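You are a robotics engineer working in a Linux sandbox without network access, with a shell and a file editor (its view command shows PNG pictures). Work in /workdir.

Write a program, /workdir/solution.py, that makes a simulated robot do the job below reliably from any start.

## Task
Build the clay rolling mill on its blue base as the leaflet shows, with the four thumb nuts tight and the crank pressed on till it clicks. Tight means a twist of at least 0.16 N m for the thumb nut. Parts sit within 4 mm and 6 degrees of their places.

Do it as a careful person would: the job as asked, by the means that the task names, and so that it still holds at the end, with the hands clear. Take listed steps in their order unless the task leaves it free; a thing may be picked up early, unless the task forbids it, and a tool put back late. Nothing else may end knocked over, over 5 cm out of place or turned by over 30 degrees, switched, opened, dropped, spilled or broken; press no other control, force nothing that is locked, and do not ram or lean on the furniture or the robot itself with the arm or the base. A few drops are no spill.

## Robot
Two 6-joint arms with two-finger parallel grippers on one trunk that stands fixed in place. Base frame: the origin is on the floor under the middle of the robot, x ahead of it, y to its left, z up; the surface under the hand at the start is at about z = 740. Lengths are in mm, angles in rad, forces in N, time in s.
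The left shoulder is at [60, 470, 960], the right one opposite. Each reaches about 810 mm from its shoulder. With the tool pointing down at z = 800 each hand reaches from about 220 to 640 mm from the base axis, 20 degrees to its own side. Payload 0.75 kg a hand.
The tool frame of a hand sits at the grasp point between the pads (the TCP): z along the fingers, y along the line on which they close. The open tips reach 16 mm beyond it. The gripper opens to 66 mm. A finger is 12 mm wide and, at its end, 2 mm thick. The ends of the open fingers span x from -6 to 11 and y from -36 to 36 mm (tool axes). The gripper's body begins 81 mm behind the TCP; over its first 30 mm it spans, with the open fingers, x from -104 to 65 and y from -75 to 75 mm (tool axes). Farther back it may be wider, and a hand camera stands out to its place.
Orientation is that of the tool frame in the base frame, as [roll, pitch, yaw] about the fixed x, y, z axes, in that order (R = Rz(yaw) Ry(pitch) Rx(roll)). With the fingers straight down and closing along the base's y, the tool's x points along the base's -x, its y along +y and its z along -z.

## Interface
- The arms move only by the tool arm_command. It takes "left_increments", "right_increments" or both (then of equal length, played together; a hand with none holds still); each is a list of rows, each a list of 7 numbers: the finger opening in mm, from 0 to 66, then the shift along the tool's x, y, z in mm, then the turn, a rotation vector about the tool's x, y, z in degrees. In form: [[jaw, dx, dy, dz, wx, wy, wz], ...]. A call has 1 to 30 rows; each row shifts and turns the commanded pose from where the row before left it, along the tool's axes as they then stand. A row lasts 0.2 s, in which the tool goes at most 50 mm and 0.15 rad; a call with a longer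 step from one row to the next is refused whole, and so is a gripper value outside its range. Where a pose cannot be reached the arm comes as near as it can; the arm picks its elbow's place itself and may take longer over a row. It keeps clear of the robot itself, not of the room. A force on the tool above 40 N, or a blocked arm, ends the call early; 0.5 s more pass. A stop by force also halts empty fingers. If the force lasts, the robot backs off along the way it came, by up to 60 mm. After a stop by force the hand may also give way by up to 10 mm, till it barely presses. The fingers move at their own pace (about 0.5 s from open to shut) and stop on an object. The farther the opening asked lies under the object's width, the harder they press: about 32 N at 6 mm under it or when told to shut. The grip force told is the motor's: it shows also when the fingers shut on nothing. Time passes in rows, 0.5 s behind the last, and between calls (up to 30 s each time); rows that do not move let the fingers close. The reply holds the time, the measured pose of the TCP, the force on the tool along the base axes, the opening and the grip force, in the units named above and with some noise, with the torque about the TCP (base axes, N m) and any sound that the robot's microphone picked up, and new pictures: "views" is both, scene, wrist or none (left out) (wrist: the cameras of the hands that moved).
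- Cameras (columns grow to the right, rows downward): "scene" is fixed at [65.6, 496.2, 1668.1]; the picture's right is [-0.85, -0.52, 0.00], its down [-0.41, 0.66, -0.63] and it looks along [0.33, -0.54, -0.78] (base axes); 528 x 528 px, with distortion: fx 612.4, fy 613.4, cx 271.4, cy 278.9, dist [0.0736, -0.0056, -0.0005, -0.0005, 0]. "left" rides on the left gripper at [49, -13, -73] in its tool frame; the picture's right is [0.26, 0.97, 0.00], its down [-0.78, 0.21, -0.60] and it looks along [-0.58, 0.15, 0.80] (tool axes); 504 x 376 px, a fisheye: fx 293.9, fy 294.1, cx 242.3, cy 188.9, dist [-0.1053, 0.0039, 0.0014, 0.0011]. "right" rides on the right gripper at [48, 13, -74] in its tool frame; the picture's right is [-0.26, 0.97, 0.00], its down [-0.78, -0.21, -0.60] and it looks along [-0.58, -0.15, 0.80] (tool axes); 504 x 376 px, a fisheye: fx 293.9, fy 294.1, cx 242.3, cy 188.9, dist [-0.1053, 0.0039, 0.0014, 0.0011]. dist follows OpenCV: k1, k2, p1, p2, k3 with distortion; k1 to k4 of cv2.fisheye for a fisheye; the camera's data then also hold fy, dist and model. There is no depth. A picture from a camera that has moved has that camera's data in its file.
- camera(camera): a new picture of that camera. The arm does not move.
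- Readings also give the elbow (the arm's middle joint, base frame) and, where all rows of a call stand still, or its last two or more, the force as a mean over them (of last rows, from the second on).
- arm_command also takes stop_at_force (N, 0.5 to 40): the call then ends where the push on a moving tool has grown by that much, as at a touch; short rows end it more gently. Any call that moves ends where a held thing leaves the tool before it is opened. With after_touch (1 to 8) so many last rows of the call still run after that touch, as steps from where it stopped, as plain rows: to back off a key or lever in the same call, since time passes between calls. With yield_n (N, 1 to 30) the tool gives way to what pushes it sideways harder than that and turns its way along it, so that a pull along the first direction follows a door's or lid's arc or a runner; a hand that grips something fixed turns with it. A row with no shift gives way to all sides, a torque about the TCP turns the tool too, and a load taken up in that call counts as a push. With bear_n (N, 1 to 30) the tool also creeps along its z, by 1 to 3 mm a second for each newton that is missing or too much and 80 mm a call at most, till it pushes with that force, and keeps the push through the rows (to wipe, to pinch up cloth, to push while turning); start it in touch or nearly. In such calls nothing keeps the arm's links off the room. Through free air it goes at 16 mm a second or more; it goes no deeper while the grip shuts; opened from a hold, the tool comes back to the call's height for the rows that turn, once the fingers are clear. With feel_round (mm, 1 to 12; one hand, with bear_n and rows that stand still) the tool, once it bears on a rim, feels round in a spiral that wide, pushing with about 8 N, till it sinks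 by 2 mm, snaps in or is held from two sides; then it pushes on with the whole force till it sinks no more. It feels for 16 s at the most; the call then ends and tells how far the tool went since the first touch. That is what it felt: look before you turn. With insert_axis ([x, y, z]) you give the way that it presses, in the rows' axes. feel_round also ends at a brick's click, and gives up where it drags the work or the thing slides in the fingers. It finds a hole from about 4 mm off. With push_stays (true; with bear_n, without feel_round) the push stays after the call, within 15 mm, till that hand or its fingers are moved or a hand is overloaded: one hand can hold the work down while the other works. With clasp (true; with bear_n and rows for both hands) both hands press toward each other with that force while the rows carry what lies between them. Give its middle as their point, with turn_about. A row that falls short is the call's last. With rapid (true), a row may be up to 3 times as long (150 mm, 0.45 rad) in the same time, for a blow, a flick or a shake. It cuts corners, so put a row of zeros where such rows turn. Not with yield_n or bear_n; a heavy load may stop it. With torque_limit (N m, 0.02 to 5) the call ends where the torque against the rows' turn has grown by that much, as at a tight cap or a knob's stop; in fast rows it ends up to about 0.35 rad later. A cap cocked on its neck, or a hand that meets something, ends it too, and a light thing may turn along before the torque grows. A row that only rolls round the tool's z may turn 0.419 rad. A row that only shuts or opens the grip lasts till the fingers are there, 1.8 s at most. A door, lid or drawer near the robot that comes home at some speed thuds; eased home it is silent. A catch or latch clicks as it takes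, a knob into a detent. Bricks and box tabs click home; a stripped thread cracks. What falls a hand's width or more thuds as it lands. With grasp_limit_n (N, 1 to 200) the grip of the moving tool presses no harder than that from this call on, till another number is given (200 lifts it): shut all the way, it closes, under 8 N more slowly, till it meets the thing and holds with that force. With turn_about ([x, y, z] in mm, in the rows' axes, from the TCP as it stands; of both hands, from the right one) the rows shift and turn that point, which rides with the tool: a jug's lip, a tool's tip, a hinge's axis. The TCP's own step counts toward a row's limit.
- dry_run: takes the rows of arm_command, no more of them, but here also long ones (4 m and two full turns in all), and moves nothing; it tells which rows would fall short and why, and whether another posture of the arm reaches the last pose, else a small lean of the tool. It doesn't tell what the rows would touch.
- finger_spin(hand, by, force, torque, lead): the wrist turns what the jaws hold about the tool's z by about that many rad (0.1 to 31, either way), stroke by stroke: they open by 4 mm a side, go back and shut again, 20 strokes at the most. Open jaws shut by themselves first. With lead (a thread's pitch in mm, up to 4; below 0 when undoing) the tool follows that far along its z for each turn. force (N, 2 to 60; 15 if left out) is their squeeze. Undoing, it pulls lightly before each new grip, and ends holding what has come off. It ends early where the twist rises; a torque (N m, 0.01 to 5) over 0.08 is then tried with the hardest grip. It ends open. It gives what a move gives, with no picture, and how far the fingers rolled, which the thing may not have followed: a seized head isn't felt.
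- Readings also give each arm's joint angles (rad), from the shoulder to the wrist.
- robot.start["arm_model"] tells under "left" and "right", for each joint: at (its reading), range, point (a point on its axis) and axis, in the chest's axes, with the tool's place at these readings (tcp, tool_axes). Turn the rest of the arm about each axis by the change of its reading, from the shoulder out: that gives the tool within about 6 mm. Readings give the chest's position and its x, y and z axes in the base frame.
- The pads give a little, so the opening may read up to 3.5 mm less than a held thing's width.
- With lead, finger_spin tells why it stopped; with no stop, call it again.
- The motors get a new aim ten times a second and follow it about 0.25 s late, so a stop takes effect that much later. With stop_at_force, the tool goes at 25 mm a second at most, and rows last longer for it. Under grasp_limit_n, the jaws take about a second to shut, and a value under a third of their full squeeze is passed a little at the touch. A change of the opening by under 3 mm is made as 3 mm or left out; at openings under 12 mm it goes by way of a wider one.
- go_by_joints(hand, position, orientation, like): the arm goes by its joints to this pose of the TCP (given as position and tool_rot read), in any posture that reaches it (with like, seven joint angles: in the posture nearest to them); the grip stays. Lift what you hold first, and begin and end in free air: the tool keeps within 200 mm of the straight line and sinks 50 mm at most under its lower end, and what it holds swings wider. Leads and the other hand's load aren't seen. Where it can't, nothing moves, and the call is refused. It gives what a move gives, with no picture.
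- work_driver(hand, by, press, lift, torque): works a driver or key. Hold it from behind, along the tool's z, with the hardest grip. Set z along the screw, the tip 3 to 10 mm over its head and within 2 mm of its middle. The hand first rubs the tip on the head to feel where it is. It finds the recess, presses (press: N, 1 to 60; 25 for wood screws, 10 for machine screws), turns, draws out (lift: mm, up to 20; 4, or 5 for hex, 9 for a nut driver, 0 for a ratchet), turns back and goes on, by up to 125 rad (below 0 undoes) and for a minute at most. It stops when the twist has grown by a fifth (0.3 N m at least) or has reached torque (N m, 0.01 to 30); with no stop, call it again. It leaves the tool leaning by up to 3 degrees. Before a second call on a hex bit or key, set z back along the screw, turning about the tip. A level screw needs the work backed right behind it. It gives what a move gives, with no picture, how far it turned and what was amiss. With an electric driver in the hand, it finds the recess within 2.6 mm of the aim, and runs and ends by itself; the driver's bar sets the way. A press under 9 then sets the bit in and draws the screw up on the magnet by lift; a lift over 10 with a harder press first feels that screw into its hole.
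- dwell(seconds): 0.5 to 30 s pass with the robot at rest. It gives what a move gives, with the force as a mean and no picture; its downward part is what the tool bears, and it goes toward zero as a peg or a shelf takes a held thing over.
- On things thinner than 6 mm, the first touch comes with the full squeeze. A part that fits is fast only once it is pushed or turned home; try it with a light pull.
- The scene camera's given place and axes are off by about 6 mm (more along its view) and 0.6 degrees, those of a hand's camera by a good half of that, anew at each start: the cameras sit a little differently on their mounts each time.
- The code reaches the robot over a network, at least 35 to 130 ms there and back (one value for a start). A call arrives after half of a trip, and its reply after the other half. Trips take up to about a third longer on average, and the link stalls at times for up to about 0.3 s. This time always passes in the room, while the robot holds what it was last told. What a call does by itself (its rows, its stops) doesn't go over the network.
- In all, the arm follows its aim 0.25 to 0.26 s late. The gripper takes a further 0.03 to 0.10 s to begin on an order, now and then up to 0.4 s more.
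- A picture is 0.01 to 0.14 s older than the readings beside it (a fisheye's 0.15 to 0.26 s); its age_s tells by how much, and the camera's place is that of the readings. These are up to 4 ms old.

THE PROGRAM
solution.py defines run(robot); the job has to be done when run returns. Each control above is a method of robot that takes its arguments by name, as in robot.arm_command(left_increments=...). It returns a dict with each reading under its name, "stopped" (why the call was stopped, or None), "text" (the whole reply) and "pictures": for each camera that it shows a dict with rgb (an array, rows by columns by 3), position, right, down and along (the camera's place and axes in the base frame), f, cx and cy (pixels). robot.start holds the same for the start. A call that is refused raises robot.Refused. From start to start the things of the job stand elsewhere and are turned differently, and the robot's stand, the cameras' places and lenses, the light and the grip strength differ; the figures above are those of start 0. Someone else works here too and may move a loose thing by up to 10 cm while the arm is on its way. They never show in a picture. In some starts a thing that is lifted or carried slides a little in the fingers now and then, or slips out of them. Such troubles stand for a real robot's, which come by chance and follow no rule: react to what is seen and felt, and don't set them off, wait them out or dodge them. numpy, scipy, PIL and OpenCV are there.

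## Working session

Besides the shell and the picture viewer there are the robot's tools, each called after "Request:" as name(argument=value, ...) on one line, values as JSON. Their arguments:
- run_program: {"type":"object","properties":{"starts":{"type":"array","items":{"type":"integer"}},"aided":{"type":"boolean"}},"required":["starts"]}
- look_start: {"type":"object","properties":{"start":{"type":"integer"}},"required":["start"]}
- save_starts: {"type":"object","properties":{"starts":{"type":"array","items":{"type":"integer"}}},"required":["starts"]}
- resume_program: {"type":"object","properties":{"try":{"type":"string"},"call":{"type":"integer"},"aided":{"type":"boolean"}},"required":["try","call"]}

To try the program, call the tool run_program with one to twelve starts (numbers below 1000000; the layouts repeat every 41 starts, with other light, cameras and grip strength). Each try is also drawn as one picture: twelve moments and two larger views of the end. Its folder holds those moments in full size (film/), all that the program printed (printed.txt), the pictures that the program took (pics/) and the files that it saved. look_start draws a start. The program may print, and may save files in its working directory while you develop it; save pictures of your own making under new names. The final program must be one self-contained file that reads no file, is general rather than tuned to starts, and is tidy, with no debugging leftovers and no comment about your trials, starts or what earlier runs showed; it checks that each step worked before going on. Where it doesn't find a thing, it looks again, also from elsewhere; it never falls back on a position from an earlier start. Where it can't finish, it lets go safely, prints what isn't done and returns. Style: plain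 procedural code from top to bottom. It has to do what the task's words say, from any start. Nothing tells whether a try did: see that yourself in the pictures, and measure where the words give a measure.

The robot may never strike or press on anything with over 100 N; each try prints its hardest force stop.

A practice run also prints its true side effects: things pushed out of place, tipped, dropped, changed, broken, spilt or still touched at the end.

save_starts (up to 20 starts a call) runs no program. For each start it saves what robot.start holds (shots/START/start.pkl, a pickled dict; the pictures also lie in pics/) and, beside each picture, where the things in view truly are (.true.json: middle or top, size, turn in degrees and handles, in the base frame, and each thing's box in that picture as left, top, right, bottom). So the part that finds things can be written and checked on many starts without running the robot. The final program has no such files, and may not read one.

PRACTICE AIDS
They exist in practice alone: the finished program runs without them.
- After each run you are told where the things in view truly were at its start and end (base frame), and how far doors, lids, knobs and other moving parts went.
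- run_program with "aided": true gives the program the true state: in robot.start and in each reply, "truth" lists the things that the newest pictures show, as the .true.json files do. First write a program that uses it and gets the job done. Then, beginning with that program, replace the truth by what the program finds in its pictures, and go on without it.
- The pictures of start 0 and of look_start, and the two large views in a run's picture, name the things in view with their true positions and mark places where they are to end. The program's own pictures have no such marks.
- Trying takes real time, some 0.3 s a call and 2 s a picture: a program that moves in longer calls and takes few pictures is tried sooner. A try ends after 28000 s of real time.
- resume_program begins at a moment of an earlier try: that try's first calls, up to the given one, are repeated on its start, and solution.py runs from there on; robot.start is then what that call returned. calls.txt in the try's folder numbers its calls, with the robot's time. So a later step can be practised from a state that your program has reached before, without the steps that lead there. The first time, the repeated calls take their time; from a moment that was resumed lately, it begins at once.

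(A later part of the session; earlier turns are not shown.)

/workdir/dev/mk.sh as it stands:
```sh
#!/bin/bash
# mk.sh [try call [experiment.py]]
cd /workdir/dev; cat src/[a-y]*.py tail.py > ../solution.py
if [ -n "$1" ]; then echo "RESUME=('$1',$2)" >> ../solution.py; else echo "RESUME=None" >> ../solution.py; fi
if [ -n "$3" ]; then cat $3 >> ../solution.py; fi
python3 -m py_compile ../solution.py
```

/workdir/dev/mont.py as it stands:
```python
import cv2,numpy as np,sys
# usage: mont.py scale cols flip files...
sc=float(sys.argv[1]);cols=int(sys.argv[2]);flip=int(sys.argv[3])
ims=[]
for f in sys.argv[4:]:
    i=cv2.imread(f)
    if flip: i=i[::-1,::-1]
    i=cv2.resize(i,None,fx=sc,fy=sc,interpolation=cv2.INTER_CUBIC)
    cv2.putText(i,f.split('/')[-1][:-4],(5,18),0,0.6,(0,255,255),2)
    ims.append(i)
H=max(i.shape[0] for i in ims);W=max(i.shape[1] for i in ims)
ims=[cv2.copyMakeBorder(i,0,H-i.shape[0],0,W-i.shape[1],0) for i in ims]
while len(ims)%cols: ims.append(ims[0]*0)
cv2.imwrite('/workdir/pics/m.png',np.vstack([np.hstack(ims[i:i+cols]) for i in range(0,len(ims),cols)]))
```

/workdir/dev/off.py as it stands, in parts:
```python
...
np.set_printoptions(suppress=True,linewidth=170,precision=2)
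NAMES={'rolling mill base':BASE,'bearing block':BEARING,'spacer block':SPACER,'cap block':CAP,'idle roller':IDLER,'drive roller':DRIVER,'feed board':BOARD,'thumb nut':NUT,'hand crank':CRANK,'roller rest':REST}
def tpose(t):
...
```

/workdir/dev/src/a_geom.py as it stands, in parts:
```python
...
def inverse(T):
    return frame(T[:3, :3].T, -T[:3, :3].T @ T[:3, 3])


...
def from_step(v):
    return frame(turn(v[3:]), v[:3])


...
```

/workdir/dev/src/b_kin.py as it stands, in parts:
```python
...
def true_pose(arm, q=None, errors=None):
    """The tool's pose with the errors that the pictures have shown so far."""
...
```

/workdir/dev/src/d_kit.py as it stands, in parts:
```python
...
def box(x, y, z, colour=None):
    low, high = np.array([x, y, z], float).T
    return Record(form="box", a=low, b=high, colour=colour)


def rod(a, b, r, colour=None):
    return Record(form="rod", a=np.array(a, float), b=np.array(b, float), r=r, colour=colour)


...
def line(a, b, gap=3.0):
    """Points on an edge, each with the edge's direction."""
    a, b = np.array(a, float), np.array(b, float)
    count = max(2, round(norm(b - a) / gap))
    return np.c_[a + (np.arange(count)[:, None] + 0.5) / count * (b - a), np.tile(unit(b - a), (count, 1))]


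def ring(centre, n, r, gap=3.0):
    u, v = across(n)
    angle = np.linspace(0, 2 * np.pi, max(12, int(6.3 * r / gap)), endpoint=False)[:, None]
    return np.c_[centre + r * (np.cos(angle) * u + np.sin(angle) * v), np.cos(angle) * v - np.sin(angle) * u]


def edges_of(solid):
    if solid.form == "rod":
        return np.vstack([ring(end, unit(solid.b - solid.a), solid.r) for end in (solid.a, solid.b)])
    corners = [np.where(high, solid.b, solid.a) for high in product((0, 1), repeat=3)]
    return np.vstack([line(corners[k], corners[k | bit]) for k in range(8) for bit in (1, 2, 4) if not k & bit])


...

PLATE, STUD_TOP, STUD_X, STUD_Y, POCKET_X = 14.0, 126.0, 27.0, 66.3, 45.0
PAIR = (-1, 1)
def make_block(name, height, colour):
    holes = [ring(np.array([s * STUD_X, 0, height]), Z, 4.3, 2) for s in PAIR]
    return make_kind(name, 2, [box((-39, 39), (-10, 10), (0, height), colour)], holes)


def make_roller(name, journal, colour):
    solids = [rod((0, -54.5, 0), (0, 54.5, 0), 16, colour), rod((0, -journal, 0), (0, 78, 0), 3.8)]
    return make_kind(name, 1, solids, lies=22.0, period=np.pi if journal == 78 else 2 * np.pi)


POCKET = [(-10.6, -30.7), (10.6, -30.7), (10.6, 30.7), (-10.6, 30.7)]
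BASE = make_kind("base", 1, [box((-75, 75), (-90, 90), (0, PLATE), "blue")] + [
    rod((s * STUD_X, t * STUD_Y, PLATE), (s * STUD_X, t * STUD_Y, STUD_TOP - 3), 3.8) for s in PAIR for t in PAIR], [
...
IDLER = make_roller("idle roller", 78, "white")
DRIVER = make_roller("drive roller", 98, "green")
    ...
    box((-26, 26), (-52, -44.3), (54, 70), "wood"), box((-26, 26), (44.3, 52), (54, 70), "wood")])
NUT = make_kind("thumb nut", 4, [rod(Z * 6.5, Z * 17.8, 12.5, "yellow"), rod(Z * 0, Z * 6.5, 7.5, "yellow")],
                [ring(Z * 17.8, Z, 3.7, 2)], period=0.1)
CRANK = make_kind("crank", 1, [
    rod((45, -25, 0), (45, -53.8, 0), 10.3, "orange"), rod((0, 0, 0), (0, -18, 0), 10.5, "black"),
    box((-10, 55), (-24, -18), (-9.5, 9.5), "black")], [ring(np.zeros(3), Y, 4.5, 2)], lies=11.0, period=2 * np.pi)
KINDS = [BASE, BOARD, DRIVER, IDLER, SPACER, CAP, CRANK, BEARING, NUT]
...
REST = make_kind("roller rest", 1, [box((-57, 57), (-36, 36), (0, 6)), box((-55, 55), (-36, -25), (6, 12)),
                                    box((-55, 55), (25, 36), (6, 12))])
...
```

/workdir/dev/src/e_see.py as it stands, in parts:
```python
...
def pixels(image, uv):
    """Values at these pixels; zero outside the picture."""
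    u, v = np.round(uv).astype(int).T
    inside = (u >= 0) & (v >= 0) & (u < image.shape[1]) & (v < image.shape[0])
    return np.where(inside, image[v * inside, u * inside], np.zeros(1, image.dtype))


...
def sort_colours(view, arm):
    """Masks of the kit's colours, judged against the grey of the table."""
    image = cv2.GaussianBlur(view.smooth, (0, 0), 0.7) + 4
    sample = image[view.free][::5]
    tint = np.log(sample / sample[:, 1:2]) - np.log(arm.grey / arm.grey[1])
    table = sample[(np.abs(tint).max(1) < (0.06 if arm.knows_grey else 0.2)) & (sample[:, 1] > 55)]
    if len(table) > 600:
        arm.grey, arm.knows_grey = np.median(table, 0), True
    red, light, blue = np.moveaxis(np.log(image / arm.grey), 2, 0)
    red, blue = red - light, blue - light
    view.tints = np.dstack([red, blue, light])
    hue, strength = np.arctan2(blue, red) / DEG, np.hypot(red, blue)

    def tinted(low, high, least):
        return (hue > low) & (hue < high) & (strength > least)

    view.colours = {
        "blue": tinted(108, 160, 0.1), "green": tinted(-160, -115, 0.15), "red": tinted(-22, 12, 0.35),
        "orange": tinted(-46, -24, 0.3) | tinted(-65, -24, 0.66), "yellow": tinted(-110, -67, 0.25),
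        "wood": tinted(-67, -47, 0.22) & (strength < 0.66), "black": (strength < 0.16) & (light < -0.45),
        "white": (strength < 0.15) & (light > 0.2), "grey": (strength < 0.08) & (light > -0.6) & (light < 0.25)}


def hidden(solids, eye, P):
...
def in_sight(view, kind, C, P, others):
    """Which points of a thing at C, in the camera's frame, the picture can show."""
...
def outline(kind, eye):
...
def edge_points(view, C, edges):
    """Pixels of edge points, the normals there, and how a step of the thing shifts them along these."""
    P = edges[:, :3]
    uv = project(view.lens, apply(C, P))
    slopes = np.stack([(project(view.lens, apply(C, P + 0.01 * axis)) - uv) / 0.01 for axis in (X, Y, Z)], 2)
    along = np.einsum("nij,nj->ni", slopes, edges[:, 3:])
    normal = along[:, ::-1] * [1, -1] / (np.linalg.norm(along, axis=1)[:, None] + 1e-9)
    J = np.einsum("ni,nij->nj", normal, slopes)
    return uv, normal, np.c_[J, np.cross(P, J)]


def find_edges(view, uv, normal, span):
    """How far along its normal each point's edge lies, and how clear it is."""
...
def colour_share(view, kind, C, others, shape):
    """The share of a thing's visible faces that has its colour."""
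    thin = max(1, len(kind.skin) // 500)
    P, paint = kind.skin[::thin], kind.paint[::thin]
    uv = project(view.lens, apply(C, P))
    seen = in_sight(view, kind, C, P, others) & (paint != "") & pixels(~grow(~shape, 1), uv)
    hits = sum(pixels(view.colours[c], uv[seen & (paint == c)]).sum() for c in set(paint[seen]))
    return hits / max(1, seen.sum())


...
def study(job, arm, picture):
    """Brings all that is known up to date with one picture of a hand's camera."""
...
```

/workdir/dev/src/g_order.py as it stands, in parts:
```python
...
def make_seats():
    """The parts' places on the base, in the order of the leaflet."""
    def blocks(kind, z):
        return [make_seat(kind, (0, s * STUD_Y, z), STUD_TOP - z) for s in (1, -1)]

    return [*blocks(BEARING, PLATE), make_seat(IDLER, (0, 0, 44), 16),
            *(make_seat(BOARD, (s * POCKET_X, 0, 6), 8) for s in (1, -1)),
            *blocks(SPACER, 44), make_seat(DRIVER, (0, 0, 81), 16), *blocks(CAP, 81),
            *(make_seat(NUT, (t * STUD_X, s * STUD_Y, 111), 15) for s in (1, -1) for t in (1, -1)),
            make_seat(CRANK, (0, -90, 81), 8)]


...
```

```bash
cd /workdir; cut -c1-210 runs/015_start0/out.txt | head -150
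```

```text
[  39] CHECKPOINT bring_base_near clock 71 real 53
[  39] bring_base_near
[  39]   CHECKPOINT move_part clock 71 real 55
[  39]   move_part move(bearing block#76@[293. 141. 740.] c3.3 to [380. 380. 740.])
[  39]     take bearing block#76@[293. 141. 740.] way(left c0.2 lean0 at[ 0.  0. 26.] jaw34)
[  41]       look l gap33.9 bas72:0.9/0.9/s1.4 bea76:1.0/1.0/s2.7 thu85:1.0/1.0/s2.0
[  43]       look l gap33.9 bas72:0.8/0.8/s1.7 bea76:0.9/0.9/s3.4 thu85:1.0/1.0/s1.8
[  44]       settle True [-0.4 -0.4  0.7] [-0.4  0.2 -0.1] F [ 2.4 -2.1  4.8]
[  49]       settle True [ 0.9 -0.6  1.2] [-0.3  0.1  0.3] F [ 1.2 -0.2 -6.2]
[  50]       grip l 0 gap 19.2 force 32.1
[  52]       look l gap19.2 bas72:0.9/0.9/s1.9 thu85:1.0/1.0/s0.5 bea76:0.8/1.0/s0.9 HELD  [ 0.2 -0.1 24.2]
[  52]     take -> True
[  52]     set_down left [380. 380. 740.]
[  54]       look l gap19.2 spa73:1.0/1.0/s0.7 bea76:0.8/0.9/s0.7 HELD  [ 0.2 -0.1 24. ]
[  56]       settle True [ 1.3 -0.2 -2.5] [ 0.6 -0.6 -0.3] F [-7.8  1.5  5.3]
[  59]       lower [379.9 380.  764. ] miss [-0.5  2.5 -1.1] [ 0.7  0.3 -0.2] F [-1.1 -5.5 19.6]
[  59]       let_go left 30
[  60]         grip l 30 gap 30.4 force 0.0
[  62]       look l gap30.4 spa73:1.0/1.0/s1.2 bea76:0.9/0.9/s4.4
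[  62]   CHECKPOINT move_part clock 123 real 79
[  62]   move_part move(thumb nut#77@[353. 100. 740.] c0.5 to [340. 200. 740.])
[  62]     take thumb nut#77@[353. 100. 740.] way(left c0.0 lean0 at[ 0.   0.  20.5] jaw39)
[  64]       look l gap39.2 bas72:1.0/1.0/s1.6 thu77:0.8/0.9/s1.4 thu85:1.0/1.0/s1.3
[  66]       look l gap39.2 bas72:1.0/1.0/s1.1 thu77:0.7/0.9/s1.2 thu85:1.0/1.0/s1.6
[  70]       settle True [ 0.6 -0.7  1.8] [-0.3 -0.  -0.4] F [-2.7  2.5 -6.6]
[  75]       settle True [0.1 0.3 1.1] [-0.2  0.1  0.2] F [  8.2 -12.   -8.1]
[  76]       grip l 0 gap 24.5 force 31.9
[  78]       look l gap24.5 bas72:1.0/1.0/s1.4 thu85:1.0/1.0/s1.8 thu77:0.8/1.0/s1.3 HELD  [-0.  0. 19.]
[  78]     take -> True
[  78]     set_down left [340. 200. 740.]
[  80]       look l gap24.5 bas72:0.9/1.0/s1.3 idl83:0.6/1.0/s0.4 spa73:1.0/1.0/s1.8 thu77:0.9/0.9/s1.0 HELD  [ 0.1  0.  19.3]
[  81]       settle True [-0.6 -0.2 -4. ] [-0.6 -0.2 -0. ] F [-3.   2.3  5.1]
[  82]       lower [340.3 199.5 759.3] miss [-1.2  0.5 -0.6] [-0.3  0.1  0. ] F [-0.9  2.9 10.7]
[  82]       let_go left 35
[  83]         grip l 35 gap 34.6 force 0.0
[  85]       look l gap34.6 bas72:1.0/1.0/s0.8 spa73:1.0/0.9/s1.6 cap75:0.6/1.0/s1.1 thu77:0.8/0.9/s1.0 thu85:1.0/1.0/s0.6
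[  85]   CHECKPOINT move_part clock 154 real 98
[  85]   move_part move(cap#74@[337. -55. 740.] c2.7 to [ 340. -140.  740.])
[  85]     take cap#74@[337. -55. 740.] way(right c0.3 lean0 at[ 0.  0. 26.] jaw34)
[  88]       look r gap33.9 bas72:0.9/0.9/s1.9 spa106:1.0/0.9/s3.6 cap74:1.0/1.0/s4.2 thu90:1.0/0.9/s1.2
[  90]       look r gap33.9 bas72:0.9/0.8/s2.2 spa106:1.0/1.0/s2.7 cap74:1.0/1.0/s4.1 thu90:1.0/1.0/s1.4
[  91]       settle True [-0.8  0.7  1.5] [ 0.   0.  -0.2] F [-2.  -2.3  4. ]
[  94]       settle True [0.  0.2 0.6] [ 0.1  0.2 -0.3] F [ -8.1 -12.7   4.2]
[  95]       grip r 0 gap 19.2 force 32.2
[  97]       look r gap19.2 bas72:1.0/0.9/s1.3 spa106:1.0/0.9/s2.6 cap74:0.8/1.0/s0.6 HELD  [-0.4  0.1 25.7]
[  97]     take -> True
[  97]     set_down right [ 340. -140.  740.]
[  99]       look r gap19.2 bas72:1.0/1.0/s1.4 spa106:1.0/1.0/s2.8 bea108:1.0/1.0/s1.6 thu109:1.0/1.0/s1.3 cap74:0.8/1.0/s0.8 HELD  [-0.3  0.1 25.4]
[ 101]       settle True [ 0.6  0.9 -2.9] [ 0.2 -0.4  0.4] F [-5.4 -6.9  4.6]
[ 102]       lower [ 339.7 -140.   765.4] miss [ 0.9  1.2 -0.7] [ 0.3 -0.1  0.1] F [-3.8 -5.9  9.2]
[ 102]       let_go right 30
[ 103]         grip r 30 gap 30.4 force 0.1
[ 105]       look r gap30.4 bas72:1.0/1.0/s1.5 spa106:1.0/1.0/s1.2 cap74:1.0/0.8/s4.7 bea108:1.0/0.9/s1.5 thu109:1.0/1.0/s1.4
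[ 105]   CHECKPOINT draw_base clock 186 real 119
[ 105]   draw_base [[472.3  51.5 740. ] [337.  30. 740.]]
[ 108]     look l gap25.5 bas72:1.0/0.9/s2.3 dri82:1.0/0.8/s2.7
[ 111]     settle True [-0.8  0.3  1.4] [-0.1  0.2 -0. ] F [-0.2 -1.8  2.9]
[ 115]     settle True [ 0.1 -0.4  1.7] [-0.  -0.  -0.2] F [ 3.3 -0.9  4.9]
[ 117]     look r gap26.2 bas72:1.0/0.9/s2.0 thu90:0.8/1.0/s0.8 thu109:1.0/1.0/s1.5
[ 118]     settle True [0.1 0.5 0.1] [ 0.4 -0.1 -0.3] F [ -8.7 -10.8   5.2]
[ 119]     settle True [ 0.4  0.8 -0.3] [ 0.2 -0.2  0. ] F [ -8.8 -11.8   5.7]
[ 120]     grip l 0 gap 7.7 force 32.4
[ 121]     grip r 0 gap 7.7 force 31.4
[ 121]     both_to [[398.6 111.8 791.8] [399.9 -22.1 796.4]]
[ 122]     both_to -> True
[ 122]     both_to [[353.4 105.2 791.8] [355.9 -28.7 796.4]]
[ 123]     both_to -> True
[ 123]     both_to [[308.5  99.  791.8] [311.7 -34.9 796.4]]
[ 124]     both_to -> True
[ 124]     both_to [[301.3  98.1 791.8] [304.8 -35.8 796.4]]
[ 125]     both_to -> True
[ 125]     both_to [[308.2  98.4 793.9] [309.5 -36.7 798. ]]
[ 126]     both_to -> True
[ 127]     grip l 26 gap 25.5 force 0.0
[ 128]     grip r 26 gap 25.5 force 0.1
[ 130]     look l gap25.5 bas72:0.9/0.9/s3.8 thu85:1.0/1.0/s1.3
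[ 132]     look r gap25.5 bas72:1.0/0.9/s3.7 cap74:0.9/1.0/s2.9
[ 134] CHECKPOINT fill_seat clock 245 real 149
[ 134] fill_seat seat:bearing block[ 0.  66.3 14. ]
[ 134]   take bearing block#76@[380. 379. 740.] way(left c2.3 lean-10 at[ 0.  0. 31.] jaw34)
[ 136]     look l gap33.6 spa73:1.0/1.0/s0.7 cap75:0.8/1.0/s0.9 bea76:1.0/1.0/s2.5
[ 138]     look l gap33.6 spa73:1.0/1.0/s1.5 cap75:0.9/1.0/s0.6 bea76:0.8/1.0/s5.4
[ 140]     settle True [0.2 0.7 1.1] [ 0.8 -0.2 -0.4] F [ 1.6 -2.8  4.1]
[ 143]     settle True [ 0.3 -0.1  1.1] [ 0.4  0.1 -0.4] F [ 2.5 -1.3  5.4]
[ 144]     grip l 0 gap 19.2 force 32.2
[ 146]     look l gap19.2 spa73:1.0/1.0/s1.6 cap75:0.9/1.0/s0.9 bea76:0.9/1.0/s0.8 HELD  [-5.6 -0.  29.5]
[ 146]   take -> True
[ 146]   CHECKPOINT fit_part clock 262 real 159
[ 146]   fit_part left seat:bearing block[ 0.  66.3 14. ]
[ 148]     look l gap19.2 bas72:1.0/0.9/s2.8 bea76:0.9/1.0/s2.1 HELD  [-6.  -0.2 29.9]
[ 154]     settle True [ 0.9 -0.1  0.8] [-0.2  0.1  0.4] F [ 3.9 -5.1 -6.5]
[ 155]     look l gap19.2 bas72:1.0/1.0/s3.3 bea76:0.9/1.0/s0.2 HELD  [-6.  -0.2 29.8]
[ 163]     settle False [-0.2  0.2 -2. ] [ 0.1  0.1 -0.1] F [ 1.8 -3.4  2.7]
[ 164]     lower [335.5  97.  883.1] miss [-1.1  1.   0.3] [ 0.1  0.3 -0.1] F [ 1.1 -1.9  5.5]
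[ 165]     lower [335.4  96.9 853.1] miss [-0.8  0.9  0. ] [0.1 0.2 0. ] F [ 1.9 -2.4  5. ]
[ 166]     lower [335.4  96.9 823.1] miss [-0.5  0.7  0.5] [0.2 0.2 0.2] F [ 2.  -3.3  4.4]
[ 169]     lower [335.4  96.8 793.1] miss [-0.7  1.  -4.9] [0.3 0.1 0.1] F [-12.2  15.6  18.8]
[ 169]     let_go left 25 25
[ 170]       grip l 25 gap 25.2 force 0.0
[ 173]     look l gap25.2 bas72:0.9/0.9/s2.4 thu77:1.0/1.0/s1.1 bea76:1.0/1.0/s1.6
[ 173] CHECKPOINT fill_seat clock 298 real 180
[ 173] fill_seat seat:bearing block[  0.  -66.3  14. ]
[ 173]   take bearing block#108@[ 290. -290.  740.] way(right c2.6 lean0 at[ 0.  0. 31.] jaw34)
[ 176]     look r gap33.6 bas72:1.0/1.0/s1.1 bea108:1.0/0.9/s3.8
[ 178]     look r gap33.6 bas72:1.0/1.0/s1.4 spa106:1.0/1.0/s2.8 bea108:1.0/1.0/s3.4
[ 179]     settle True [ 0.6  0.  -0.1] [-0.1  0.   0.2] F [-7.1 -3.2  4. ]
[ 182]     settle True [ 0.7  0.4 -0.5] [ 0.1 -0.2  0. ] F [-7.  -4.1  5.6]
[ 183]     grip r 0 gap 19.2 force 32.0
[ 185]     look r gap19.2 bas72:1.0/1.0/s1.4 spa106:1.0/1.0/s1.4 bea108:1.0/1.0/s0.9 HELD  [-0.1 -0.  30.7]
[ 185]   take -> True
[ 185]   CHECKPOINT fit_part clock 319 real 192
[ 185]   fit_part right seat:bearing block[  0.  -66.3  14. ]
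[ 187]     look r gap19.2 bas72:1.0/1.0/s2.3 bea108:1.0/1.0/s0.9 HELD  [-0.3  0.  30.8]
[ 191]     settle True [-0.6 -0.1  1.1] [-0.  -0.1 -0. ] F [-5.9 -9.3  0.6]
[ 192]     look r gap19.2 bas72:1.0/0.9/s1.7 bea108:1.0/1.0/s0.3 HELD  [-0.2  0.  30.8]
[ 198]     settle True [0.3 0.1 0.5] [ 0. -0. -0.] F [ 4.9  6.6 -3.3]
[ 199]     lower [339.1 -35.9 883.8] miss [ 0.9  0.1 -0.2] [-0.3 -0.1  0.1] F [1.2 4.7 5.4]
[ 201]     lower [339.1 -35.9 853.8] miss [ 0.1 -0.2  3.1] [ 0.3 -0.3  0.2] F [-1.3 -0.7  2.7]
[ 203]     lower [339.  -35.9 823.8] miss [0.8 0.1 1.1] [0.1 0.1 0.1] F [ 3.1 10.2  4.1]
[ 205]     lower [339.  -35.9 797.8] miss [1.1 0.1 1.8] [-0.1 -0.2  0.1] F [-10.2 -13.9   2.1]
[ 205]     let_go right 25 25
[ 206]       grip r 25 gap 25.2 force 0.0
[ 209]     look r gap25.2 bas72:1.0/0.9/s2.8 cap74:1.0/0.9/s2.7 thu90:1.0/1.0/s1.0 bea76:0.8/0.9/s2.5 bea108:1.0/1.0/s2.0
[ 209] CHECKPOINT fill_seat clock 351 real 213
[ 209] fill_seat seat:idle roller[ 0.  0. 44.]
[ 209]   take idle roller#83@[495. 280. 761.] way(left c1.5 lean-10 at[0. 0. 8.] jaw46)
[ 212]     look l gap46.2 bas72:0.9/1.0/s1.0 dri82:0.9/0.9/s3.2 spa73:1.0/1.0/s2.6 idl83:0.6/0.9/s1.6
[ 214]     look l gap46.2 bas72:1.0/1.0/s1.0 dri82:0.9/0.8/s2.6 spa73:1.0/0.9/s3.0
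[ 214]   take -> False
[ 214]   take idle roller#83@[495. 280. 761.] way(left c1.5 lean-10 at[0. 0. 8.] jaw46)
[ 216]     look l gap46.2 bas72:0.9/1.0/s1.0 dri82:0.9/0.9/s1.9 spa73:1.0/1.0/s2.4 idl83:0.7/0.9/s1.5
[ 218]     look l gap46.2 bas72:1.0/1.0/s0.9 dri82:0.9/0.8/s2.1 spa73:0.9/0.9/s2.3
[ 218]   take -> False
[ 218]   take idle roller#83@[495. 280. 761.] way(left c1.5 lean-10 at[0. 0. 8.] jaw46)
[ 220]     look l gap46.2 bas72:0.9/1.0/s1.0 dri82:0.9/0.9/s2.3 spa73:1.0/1.0/s2.1 idl83:0.6/0.9/s1.9
[ 222]     look l gap46.2 bas72:0.9/0.9/s1.0 dri82:0.9/0.8/s1.7 spa73:1.0/0.9/s2.1
[ 222]   take -> False
[ 222]   take idle roller#83@[495. 280. 761.] way(left c1.5 lean-10 at[0. 0. 8.] jaw46)
[ 224]     look l gap46.2 bas72:0.9/1.0/s0.9 dri82:0.9/0.9/s1.5 spa73:1.0/1.0/s1.9 idl83:0.7/0.9/s1.2
[ 226]     look l gap46.2 bas72:1.0/1.0/s0.8 dri82:0.9/0.9/s1.7 spa73:0.9/0.9/s1.7
[ 226]   take -> False
[ 226]   take idle roller#83@[495. 280. 761.] way(left c1.5 lean-10 at[0. 0. 8.] jaw46)
[ 228]     look l gap46.2 bas72:0.9/1.0/s0.9 dri82:0.9/0.9/s1.7 spa73:1.0/1.0/s1.6 idl83:0.7/0.9/s1.3
[ 230]     look l gap46.2 bas72:1.0/1.0/s0.8 dri82:0.9/0.9/s1.8 spa73:1.0/0.9/s1.7
[ 230]   take -> False
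[ 230]   take idle roller#83@[495. 280. 761.] way(left c1.5 lean-10 at[0. 0. 8.] jaw46)
[ 232]     look l gap46.2 bas72:0.9/1.0/s1.3 dri82:0.9/0.9/s1.5 spa73:1.0/1.0/s1.6 idl83:0.7/0.9/s1.2
[ 234]     look l gap46.2 bas72:1.0/0.9/s0.9 dri82:0.9/0.9/s1.4 spa73:1.0/0.9/s1.6
[ 234]   take -> False
[ 234]   take idle roller#83@[495. 280. 761.] way(left c1.5 lean-10 at[0. 0. 8.] jaw46)
```

View /workdir/runs/015_start0/film.png

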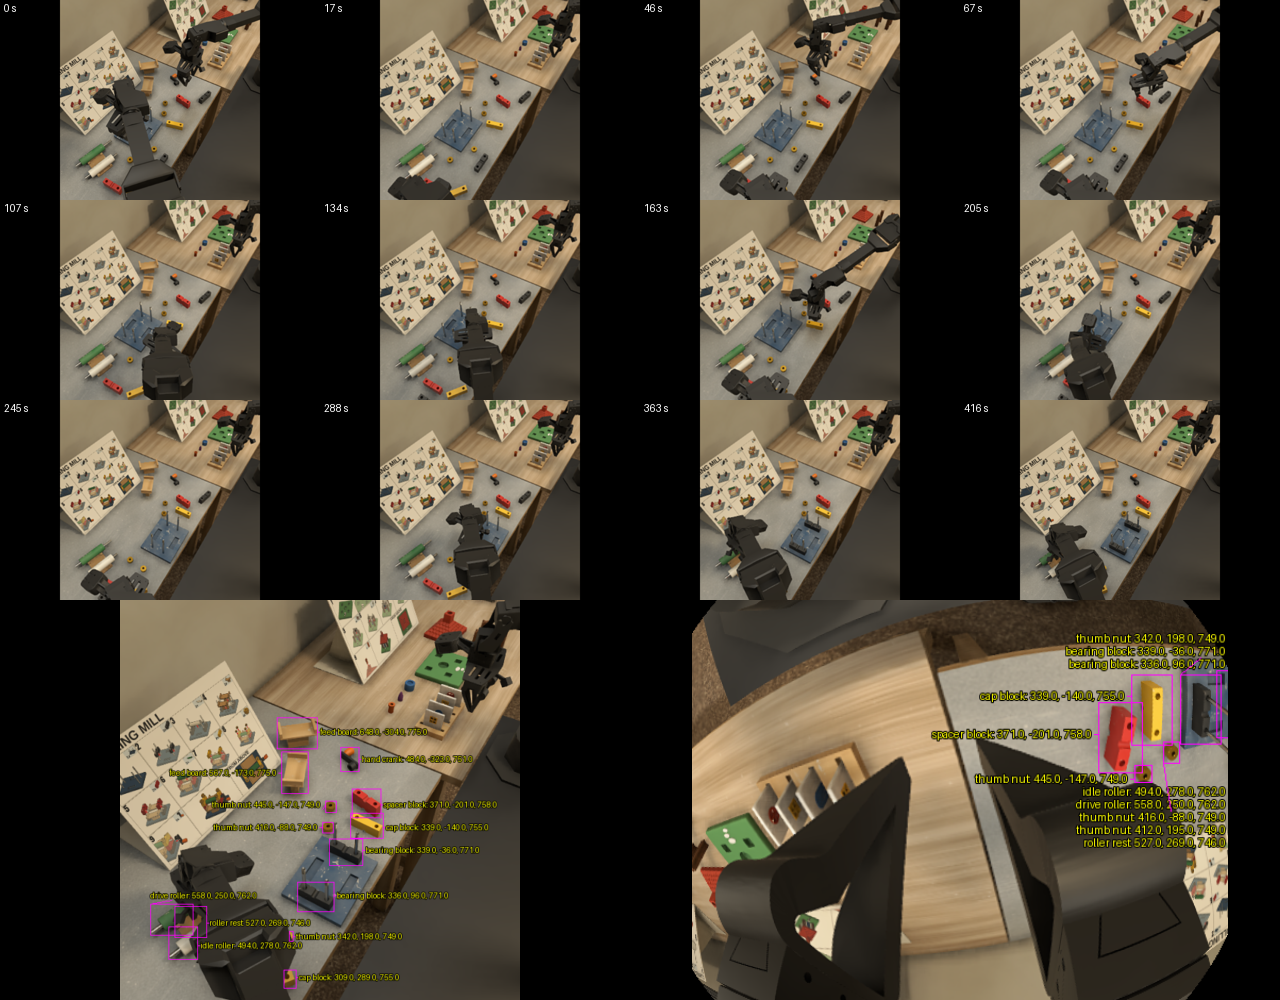

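```bash
cd /workdir; python3 dev/mont.py 0.8 3 0 runs/015_start0/v0{138,155,173,209,212,214}.jpg
```

```text
(no output)
```

View /workdir/pics/m.png

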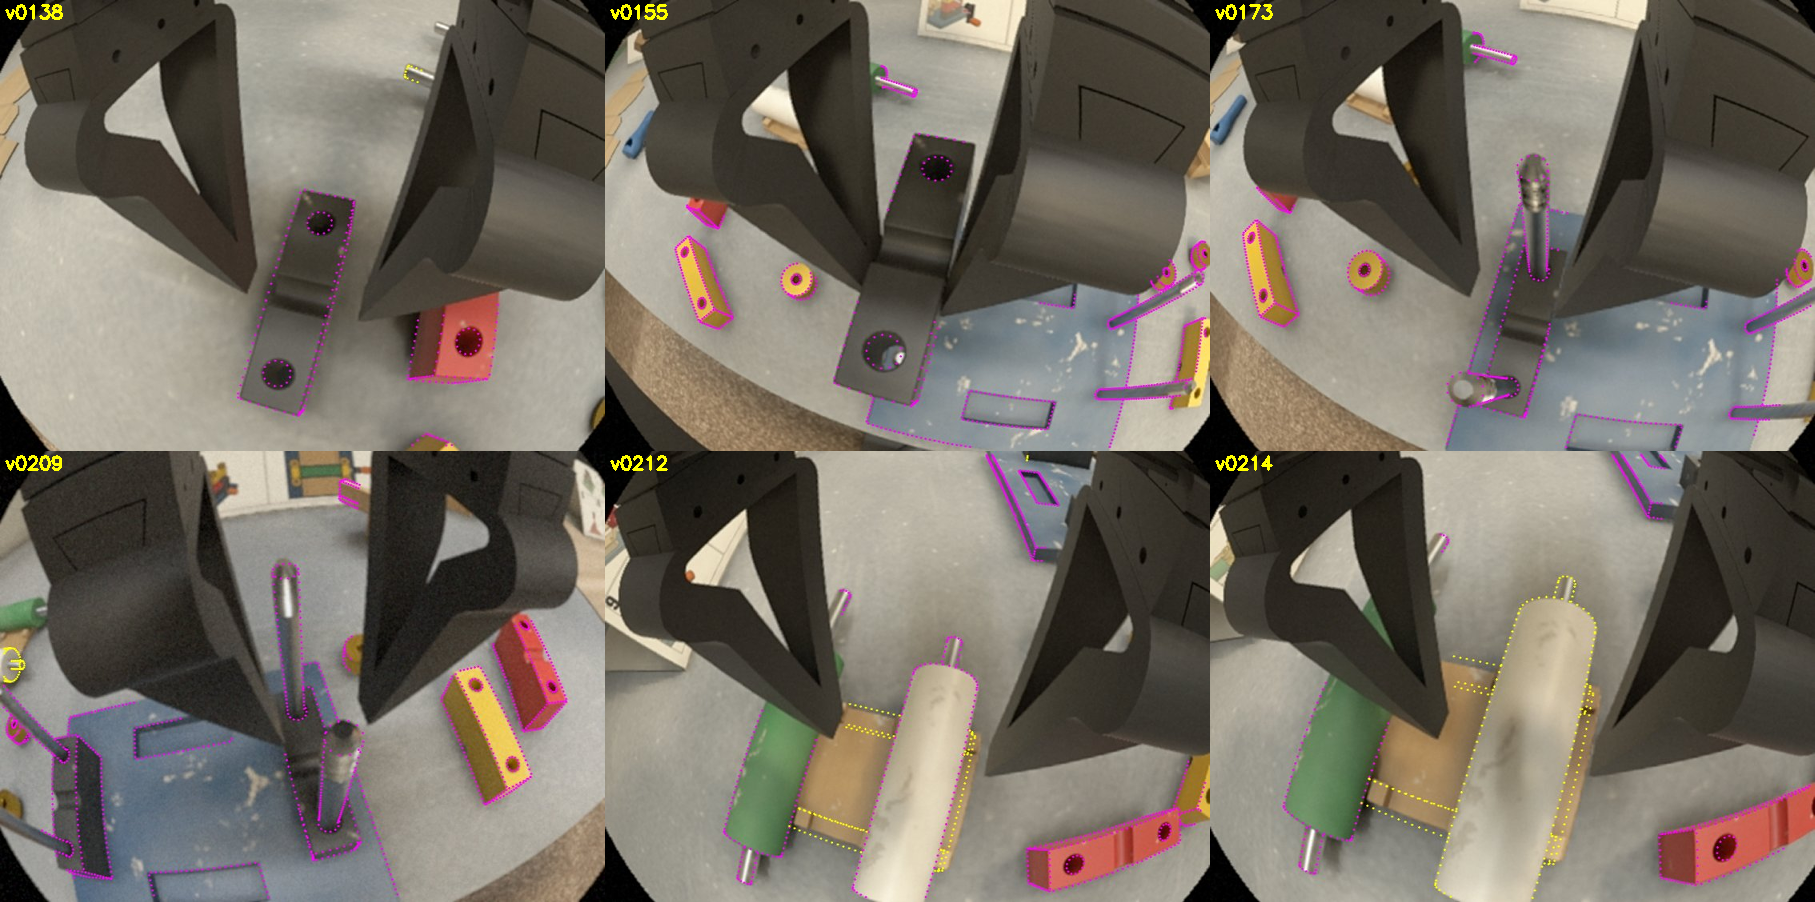

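```bash
cd /workdir/dev; cat >> off.py <<'E'
ALLKINDS={k.name:k for k in KINDS+[REST]}
class Up(pickle.Unpickler):
    def persistent_load(s,i): return None if i=='robot' else ALLKINDS[i]
def snap(f):
    job,name,pic,truth=Up(open(f,'rb')).load();return job,job.arms[name=='right'],pic,truth
def ck(f): return Up(open(f,'rb')).load()
E
cat > dims2.py <<'E'
# joint fit of shape parameters: per picture, free camera pose + free planar poses of table things
from off import *
import copy
def mkbase(p):
    z0,z1,hx,hy,sx,sy,r,top,px,pw,pl=p;PO=[(-pw,-pl),(pw,-pl),(pw,pl),(-pw,pl)]
    return [box((-hx,hx),(-hy,hy),(z0,z1),'blue')]+[rod((s*sx,t*sy,z1),(s*sx,t*sy,top),r) for s in PAIR for t in PAIR],[line((s*px+a[0],a[1],z1),(s*px+b[0],b[1],z1)) for s in PAIR for a,b in zip(PO,PO[1:]+PO)]
def mkblock(p):
    a,b,h,hx,r=p;return [box((-a,a),(-b,b),(0,h))],[ring(np.array([s*hx,0,h]),Z,r,2) for s in PAIR]
def mknut(p): return [rod(Z*p[0],Z*p[1],p[2]),rod(Z*0,Z*p[0],p[3])],[ring(Z*p[1],Z,p[4],2)]
def mkroll(p): return [rod((0,-p[0],0),(0,p[0],0),p[1]),rod((0,-p[2],0),(0,p[3],0),p[4])],[]
def mkboard(p):
    a,b,z0,z1,fx,fy,ri,z2=p;return [box((-a,a),(-b,b),(z0,z1)),box((-fx,fx),(-fy,fy),(0,z0)),box((-a,a),(-b,-ri),(z1,z2)),box((-a,a),(ri,b),(z1,z2))],[]
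def mkcrank(p):
    hx,h0,h1,hr,u,ur,x0,x1,y1,zz,br=p;return [rod((hx,-h0,0),(hx,-h1,0),hr),rod((0,0,0),(0,-u,0),ur),box((x0,x1),(-y1,-u),(-zz,zz))],[ring(np.zeros(3),Y,br,2)]
M={'base':(mkbase,[0,14,75,90,27,66.3,3.8,123,45,10.6,30.7]),'bearing block':(mkblock,[39,10,30,27,4.3]),'spacer':(mkblock,[39,10,37,27,4.3]),'cap':(mkblock,[39,10,30,27,4.3]),'thumb nut':(mknut,[6.5,17.8,12.5,7.5,3.7]),
 'idle roller':(mkroll,[54.5,16,78,78,3.8]),'drive roller':(mkroll,[54.5,16,98,78,3.8]),'feed board':(mkboard,[26,52,49,54,9.5,29.5,44.3,70]),'crank':(mkcrank,[45,25,53.8,10.3,18,10.5,-10,55,24,9.5,4.5])}
off={};n=0
for k,(f,p) in M.items(): off[k]=n;n+=len(p)
P=np.concatenate([p for f,p in M.values()]).astype(float);P0=P.copy()
def kind_of(name,P):
    f,p=M[name];so,ma=f(P[off[name]:off[name]+len(p)]);return Record(solids=so,edges=np.vstack([edges_of(s) for s in so]+ma))
data=[]
for f in sorted(glob.glob('/workdir/runs/'+sys.argv[1]+'/s*.pkl'))[::int(sys.argv[2])]:
    job,arm,pic,tr=snap(f);view=study(job,arm,pic)
    fs=[[t,r.C.copy(),r.others] for t,r in view.fits if r.range<300]
    if len(fs)>=2: data.append((view,inverse(true_pose(arm)@arm.mount),fs))
print(len(data))
# shape derivative by nearest edge point
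from scipy.spatial import cKDTree
def deriv(name,P,eye,E):
    out=np.zeros((len(E),3,len(P)))
    for i in range(len(M[name][1])):
        Q=P.copy();Q[off[name]+i]+=0.02;E2=outline(kind_of(name,Q),eye)
        if len(E2)==len(E): out[:,:,off[name]+i]=(E2[:,:3]-E[:,:3])/0.02
    return out
for it in range(5):
    H=np.eye(n)/9;g=-(P-P0)/9;keep=[];rs=[]
    for view,cam,fs in data:
        m=6+6*len(fs);A=[];r=[]
        for j,(t,C,oth) in enumerate(fs):
            k=kind_of(t.kind.name,P);eye=inverse(C)[:3,3];E=outline(k,eye);D=deriv(t.kind.name,P,eye,E);v=in_sight(view,k,C,E[:,:3],oth);E,D=E[v],D[v]
            if len(E)<5: continue
            uv,nr,J=edge_points(view,C,E);o,w=find_edges(view,uv,nr,3);w=np.sqrt(w/(1+o**2))
            a=np.zeros((len(E),n+m));a[:,:n]=np.einsum('ni,nij->nj',J[:,:3],D);a[:,n+6+6*j:n+12+6*j]=J;A.append(a*w[:,None]);r.append(o*w);rs+=list(o[w>.4])
            if t.carrier is None and t.kind not in(IDLER,DRIVER,CRANK):
                # on the common table plane: z and tilt of thing in (table frame + 3 free plane params)
                W=inverse(cam)@C;a=np.zeros((3,n+m));a[0,n+6+6*j+2]=1;a[0,n:n+3]=[-1,-(W[0,3]-400)/100,-W[1,3]/100]
                R=W[:3,:3];a[1:,n+9+6*j:n+12+6*j]=R[:2]*50;a[1,n+2]=-.5;a[2,n+1]=.5
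                A.append(a*20);r.append(20*np.r_[740-W[2,3],50*R[1,2],-50*R[0,2]])
        A=np.vstack(A);r=np.concatenate(r);N=A.T@A;b=A.T@r;N[n:,n:]+=np.diag(np.r_[[1e-3]*6,np.tile([.01,.01,.01,10,10,10],len(fs))])
        S=np.linalg.solve(N[n:,n:],np.c_[N[n:,:n],b[n:]]);H+=N[:n,:n]-N[:n,n:]@S[:,:n];g+=b[:n]-N[:n,n:]@S[:,n];keep.append(S)
    d=np.linalg.solve(H,g);P+=d
    for (view,cam,fs),S in zip(data,keep):
        x=S[:,n]-S[:,:n]@d
        for j,f in enumerate(fs): f[1]=f[1]@from_step(x[6+6*j:12+6*j])
    print(it,np.sqrt(np.mean(np.square(rs))))
for k,(f,p) in M.items(): print(k,P[off[k]:off[k]+len(p)].round(1),'was',p)
E
export OMP_NUM_THREADS=1; time python3 dims2.py '015_*' 1
```

```text
68
0 0.5953661424704125
1 0.5643946759760443
2 0.5610681131875006
3 0.5507233941059496
4 0.551385849016624
base [ -0.5  12.9  76.5  91.7  27.6  67.5   3.8 123.3  45.8  10.9  31.6] was [0, 14, 75, 90, 27, 66.3, 3.8, 123, 45, 10.6, 30.7]
bearing block [39.   9.9 28.8 27.3  5. ] was [39, 10, 30, 27, 4.3]
spacer [38.6  9.8 35.8 26.8  4.7] was [39, 10, 37, 27, 4.3]
cap [39.2 10.  28.7 27.1  4.7] was [39, 10, 30, 27, 4.3]
thumb nut [ 5.2 16.4 12.5  8.6  4.1] was [6.5, 17.8, 12.5, 7.5, 3.7]
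idle roller [54.2 16.1 79.2 77.9  2.8] was [54.5, 16, 78, 78, 3.8]
drive roller [54.  16.2 97.6 77.6  5. ] was [54.5, 16, 98, 78, 3.8]
feed board [25.9 51.8 48.5 53.8  9.2 29.5 44.1 69.4] was [26, 52, 49, 54, 9.5, 29.5, 44.3, 70]
crank [ 46.5  24.4  52.8   9.2  15.9  10.4 -10.4  56.6  23.2   8.8   4.5] was [45, 25, 53.8, 10.3, 18, 10.5, -10, 55, 24, 9.5, 4.5]
real	0m31.800s
user	0m30.698s
sys	0m0.549s
```

```bash
cd /workdir/dev; python3 - <<'E'
s=open('dims2.py').read()
s=s.replace("    H=np.eye(n)/9;g=-(P-P0)/9;","    W0=np.full(n,1/9);W0[[off['base']+2,off['base']+3]+[off[k] for k in('bearing block','spacer','cap')]+[off[k]+1 for k in('idle roller','drive roller','feed board')]]=1e6\n    H=np.diag(W0);g=-(P-P0)*W0;")
s=s.replace("[0,14,75,90","[2,16,75,90")
open('dims2.py','w').write(s)
E
export OMP_NUM_THREADS=1; python3 dims2.py '015_*' 1; python3 - <<'E'
import pickle,cv2,numpy as np
import sys;sys.path.insert(0,'/workdir/dev')
from off import *
ims=[]
for c,(x,y) in ((173,(235,150)),(209,(175,20)),(111,(0,0)),(130,(0,0))):
    try: job,arm,pic,tr=snap(f'/workdir/runs/015_start0/s{c:04d}.pkl')
    except: continue
    im=pic['rgb'][::-1,::-1,::-1];ims.append(im)
a=cv2.resize(ims[0][110:350,180:330],None,fx=4,fy=4,interpolation=cv2.INTER_CUBIC);b=cv2.resize(ims[1][80:320,190:340],None,fx=4,fy=4,interpolation=cv2.INTER_CUBIC)
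cv2.imwrite('/workdir/pics/m.png',(255*(np.hstack([a,b])/255.)**.7).astype(np.uint8))
E
```

```text
68
0 0.7994540670778908
1 0.5785483880253122
2 0.5623246760616466
3 0.5529826766539371
4 0.5490042027436568
base [  2.5  15.7  75.   90.   27.1  66.3   3.8 124.   44.9  10.7  31. ] was [2, 16, 75, 90, 27, 66.3, 3.8, 123, 45, 10.6, 30.7]
bearing block [39.   9.9 28.9 27.3  5. ] was [39, 10, 30, 27, 4.3]
spacer [39.   9.9 35.7 27.2  4.7] was [39, 10, 37, 27, 4.3]
cap [39.  10.  28.8 27.1  4.6] was [39, 10, 30, 27, 4.3]
thumb nut [ 5.4 16.6 12.5  8.5  4.1] was [6.5, 17.8, 12.5, 7.5, 3.7]
idle roller [53.7 16.  78.9 77.2  2.8] was [54.5, 16, 78, 78, 3.8]
drive roller [53.2 16.  96.4 76.5  5. ] was [54.5, 16, 98, 78, 3.8]
feed board [25.9 52.  48.6 53.9  9.3 29.7 44.3 69.5] was [26, 52, 49, 54, 9.5, 29.5, 44.3, 70]
crank [ 46.5  24.4  52.8   9.2  15.9  10.4 -10.4  56.6  23.2   8.8   4.5] was [45, 25, 53.8, 10.3, 18, 10.5, -10, 55, 24, 9.5, 4.5]
```

View /workdir/pics/m.png

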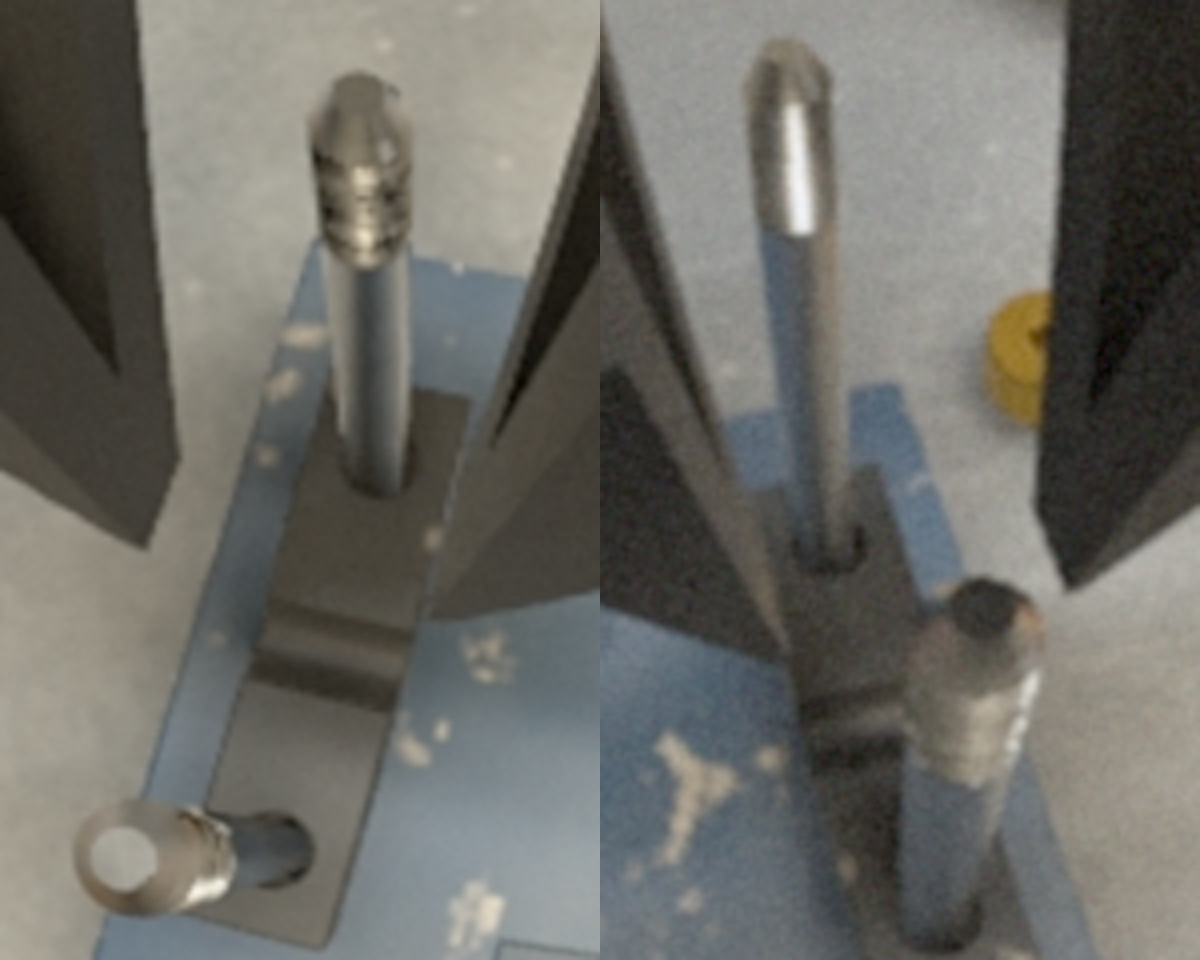

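```bash
cd /workdir/dev; python3 - <<'E'
s=open('src/d_kit.py').read()
s=s.replace("14.0, 126.0, 27.0, 66.3, 45.0","16.0, 126.0, 27.0, 66.2, 45.0")
s=s.replace("Z, 4.3, 2) for s in PAIR]","Z, 4.8, 2) for s in PAIR]").replace("box((-39, 39), (-10, 10), (0, height), colour)","box((-39, 39), (-10, 10), (0.9, height), colour)")
s=s.replace("(-90, 90), (0, PLATE)","(-90, 90), (3, PLATE)")
s=s.replace('''[rod(Z * 6.5, Z * 17.8, 12.5, "yellow"), rod(Z * 0, Z * 6.5, 7.5, "yellow")],
                [ring(Z * 17.8, Z, 3.7, 2)]''','''[rod(Z * 6.5, Z * 17.8, 12.5, "yellow"), rod(Z * 0.9, Z * 6.5, 8.3, "yellow")],
                [ring(Z * 17.8, Z, 4, 2)]''')
s=s.replace("(0, 78, 0), 3.8)","(0, 78, 0), 4)")
open('src/d_kit.py','w').write(s)
s=open('src/g_order.py').read()
s=s.replace("(0, 0, 44)","(0, 0, 46)").replace("0, 6), 8)","0, 8), 8)").replace("SPACER, 44","SPACER, 46").replace("(0, 0, 81)","(0, 0, 83)").replace("CAP, 81","CAP, 83").replace("111), 15)","113), 13)").replace("-90, 81)","-90, 83)")
open('src/g_order.py','w').write(s)
s=open('src/e_see.py').read()
s=s.replace('''"white": (strength < 0.15) & (light > 0.2), "grey": (strength < 0.08) & (light > -0.6) & (light < 0.25)}
''','''"white": (strength < 0.15) & (light > 0.2), "grey": (strength < 0.08) & (light > -0.6) & (light < 0.25)}
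    view.shades = {**view.colours, "white": (strength < 0.22) & (light > -0.35), "black": (strength < 0.2) & (light < -0.2)}
''')
s=s.replace("hits = sum(pixels(view.colours[c],","hits = sum(pixels(view.shades[c],")
open('src/e_see.py','w').write(s)
E
./mk.sh
```

```text
(no output)
```

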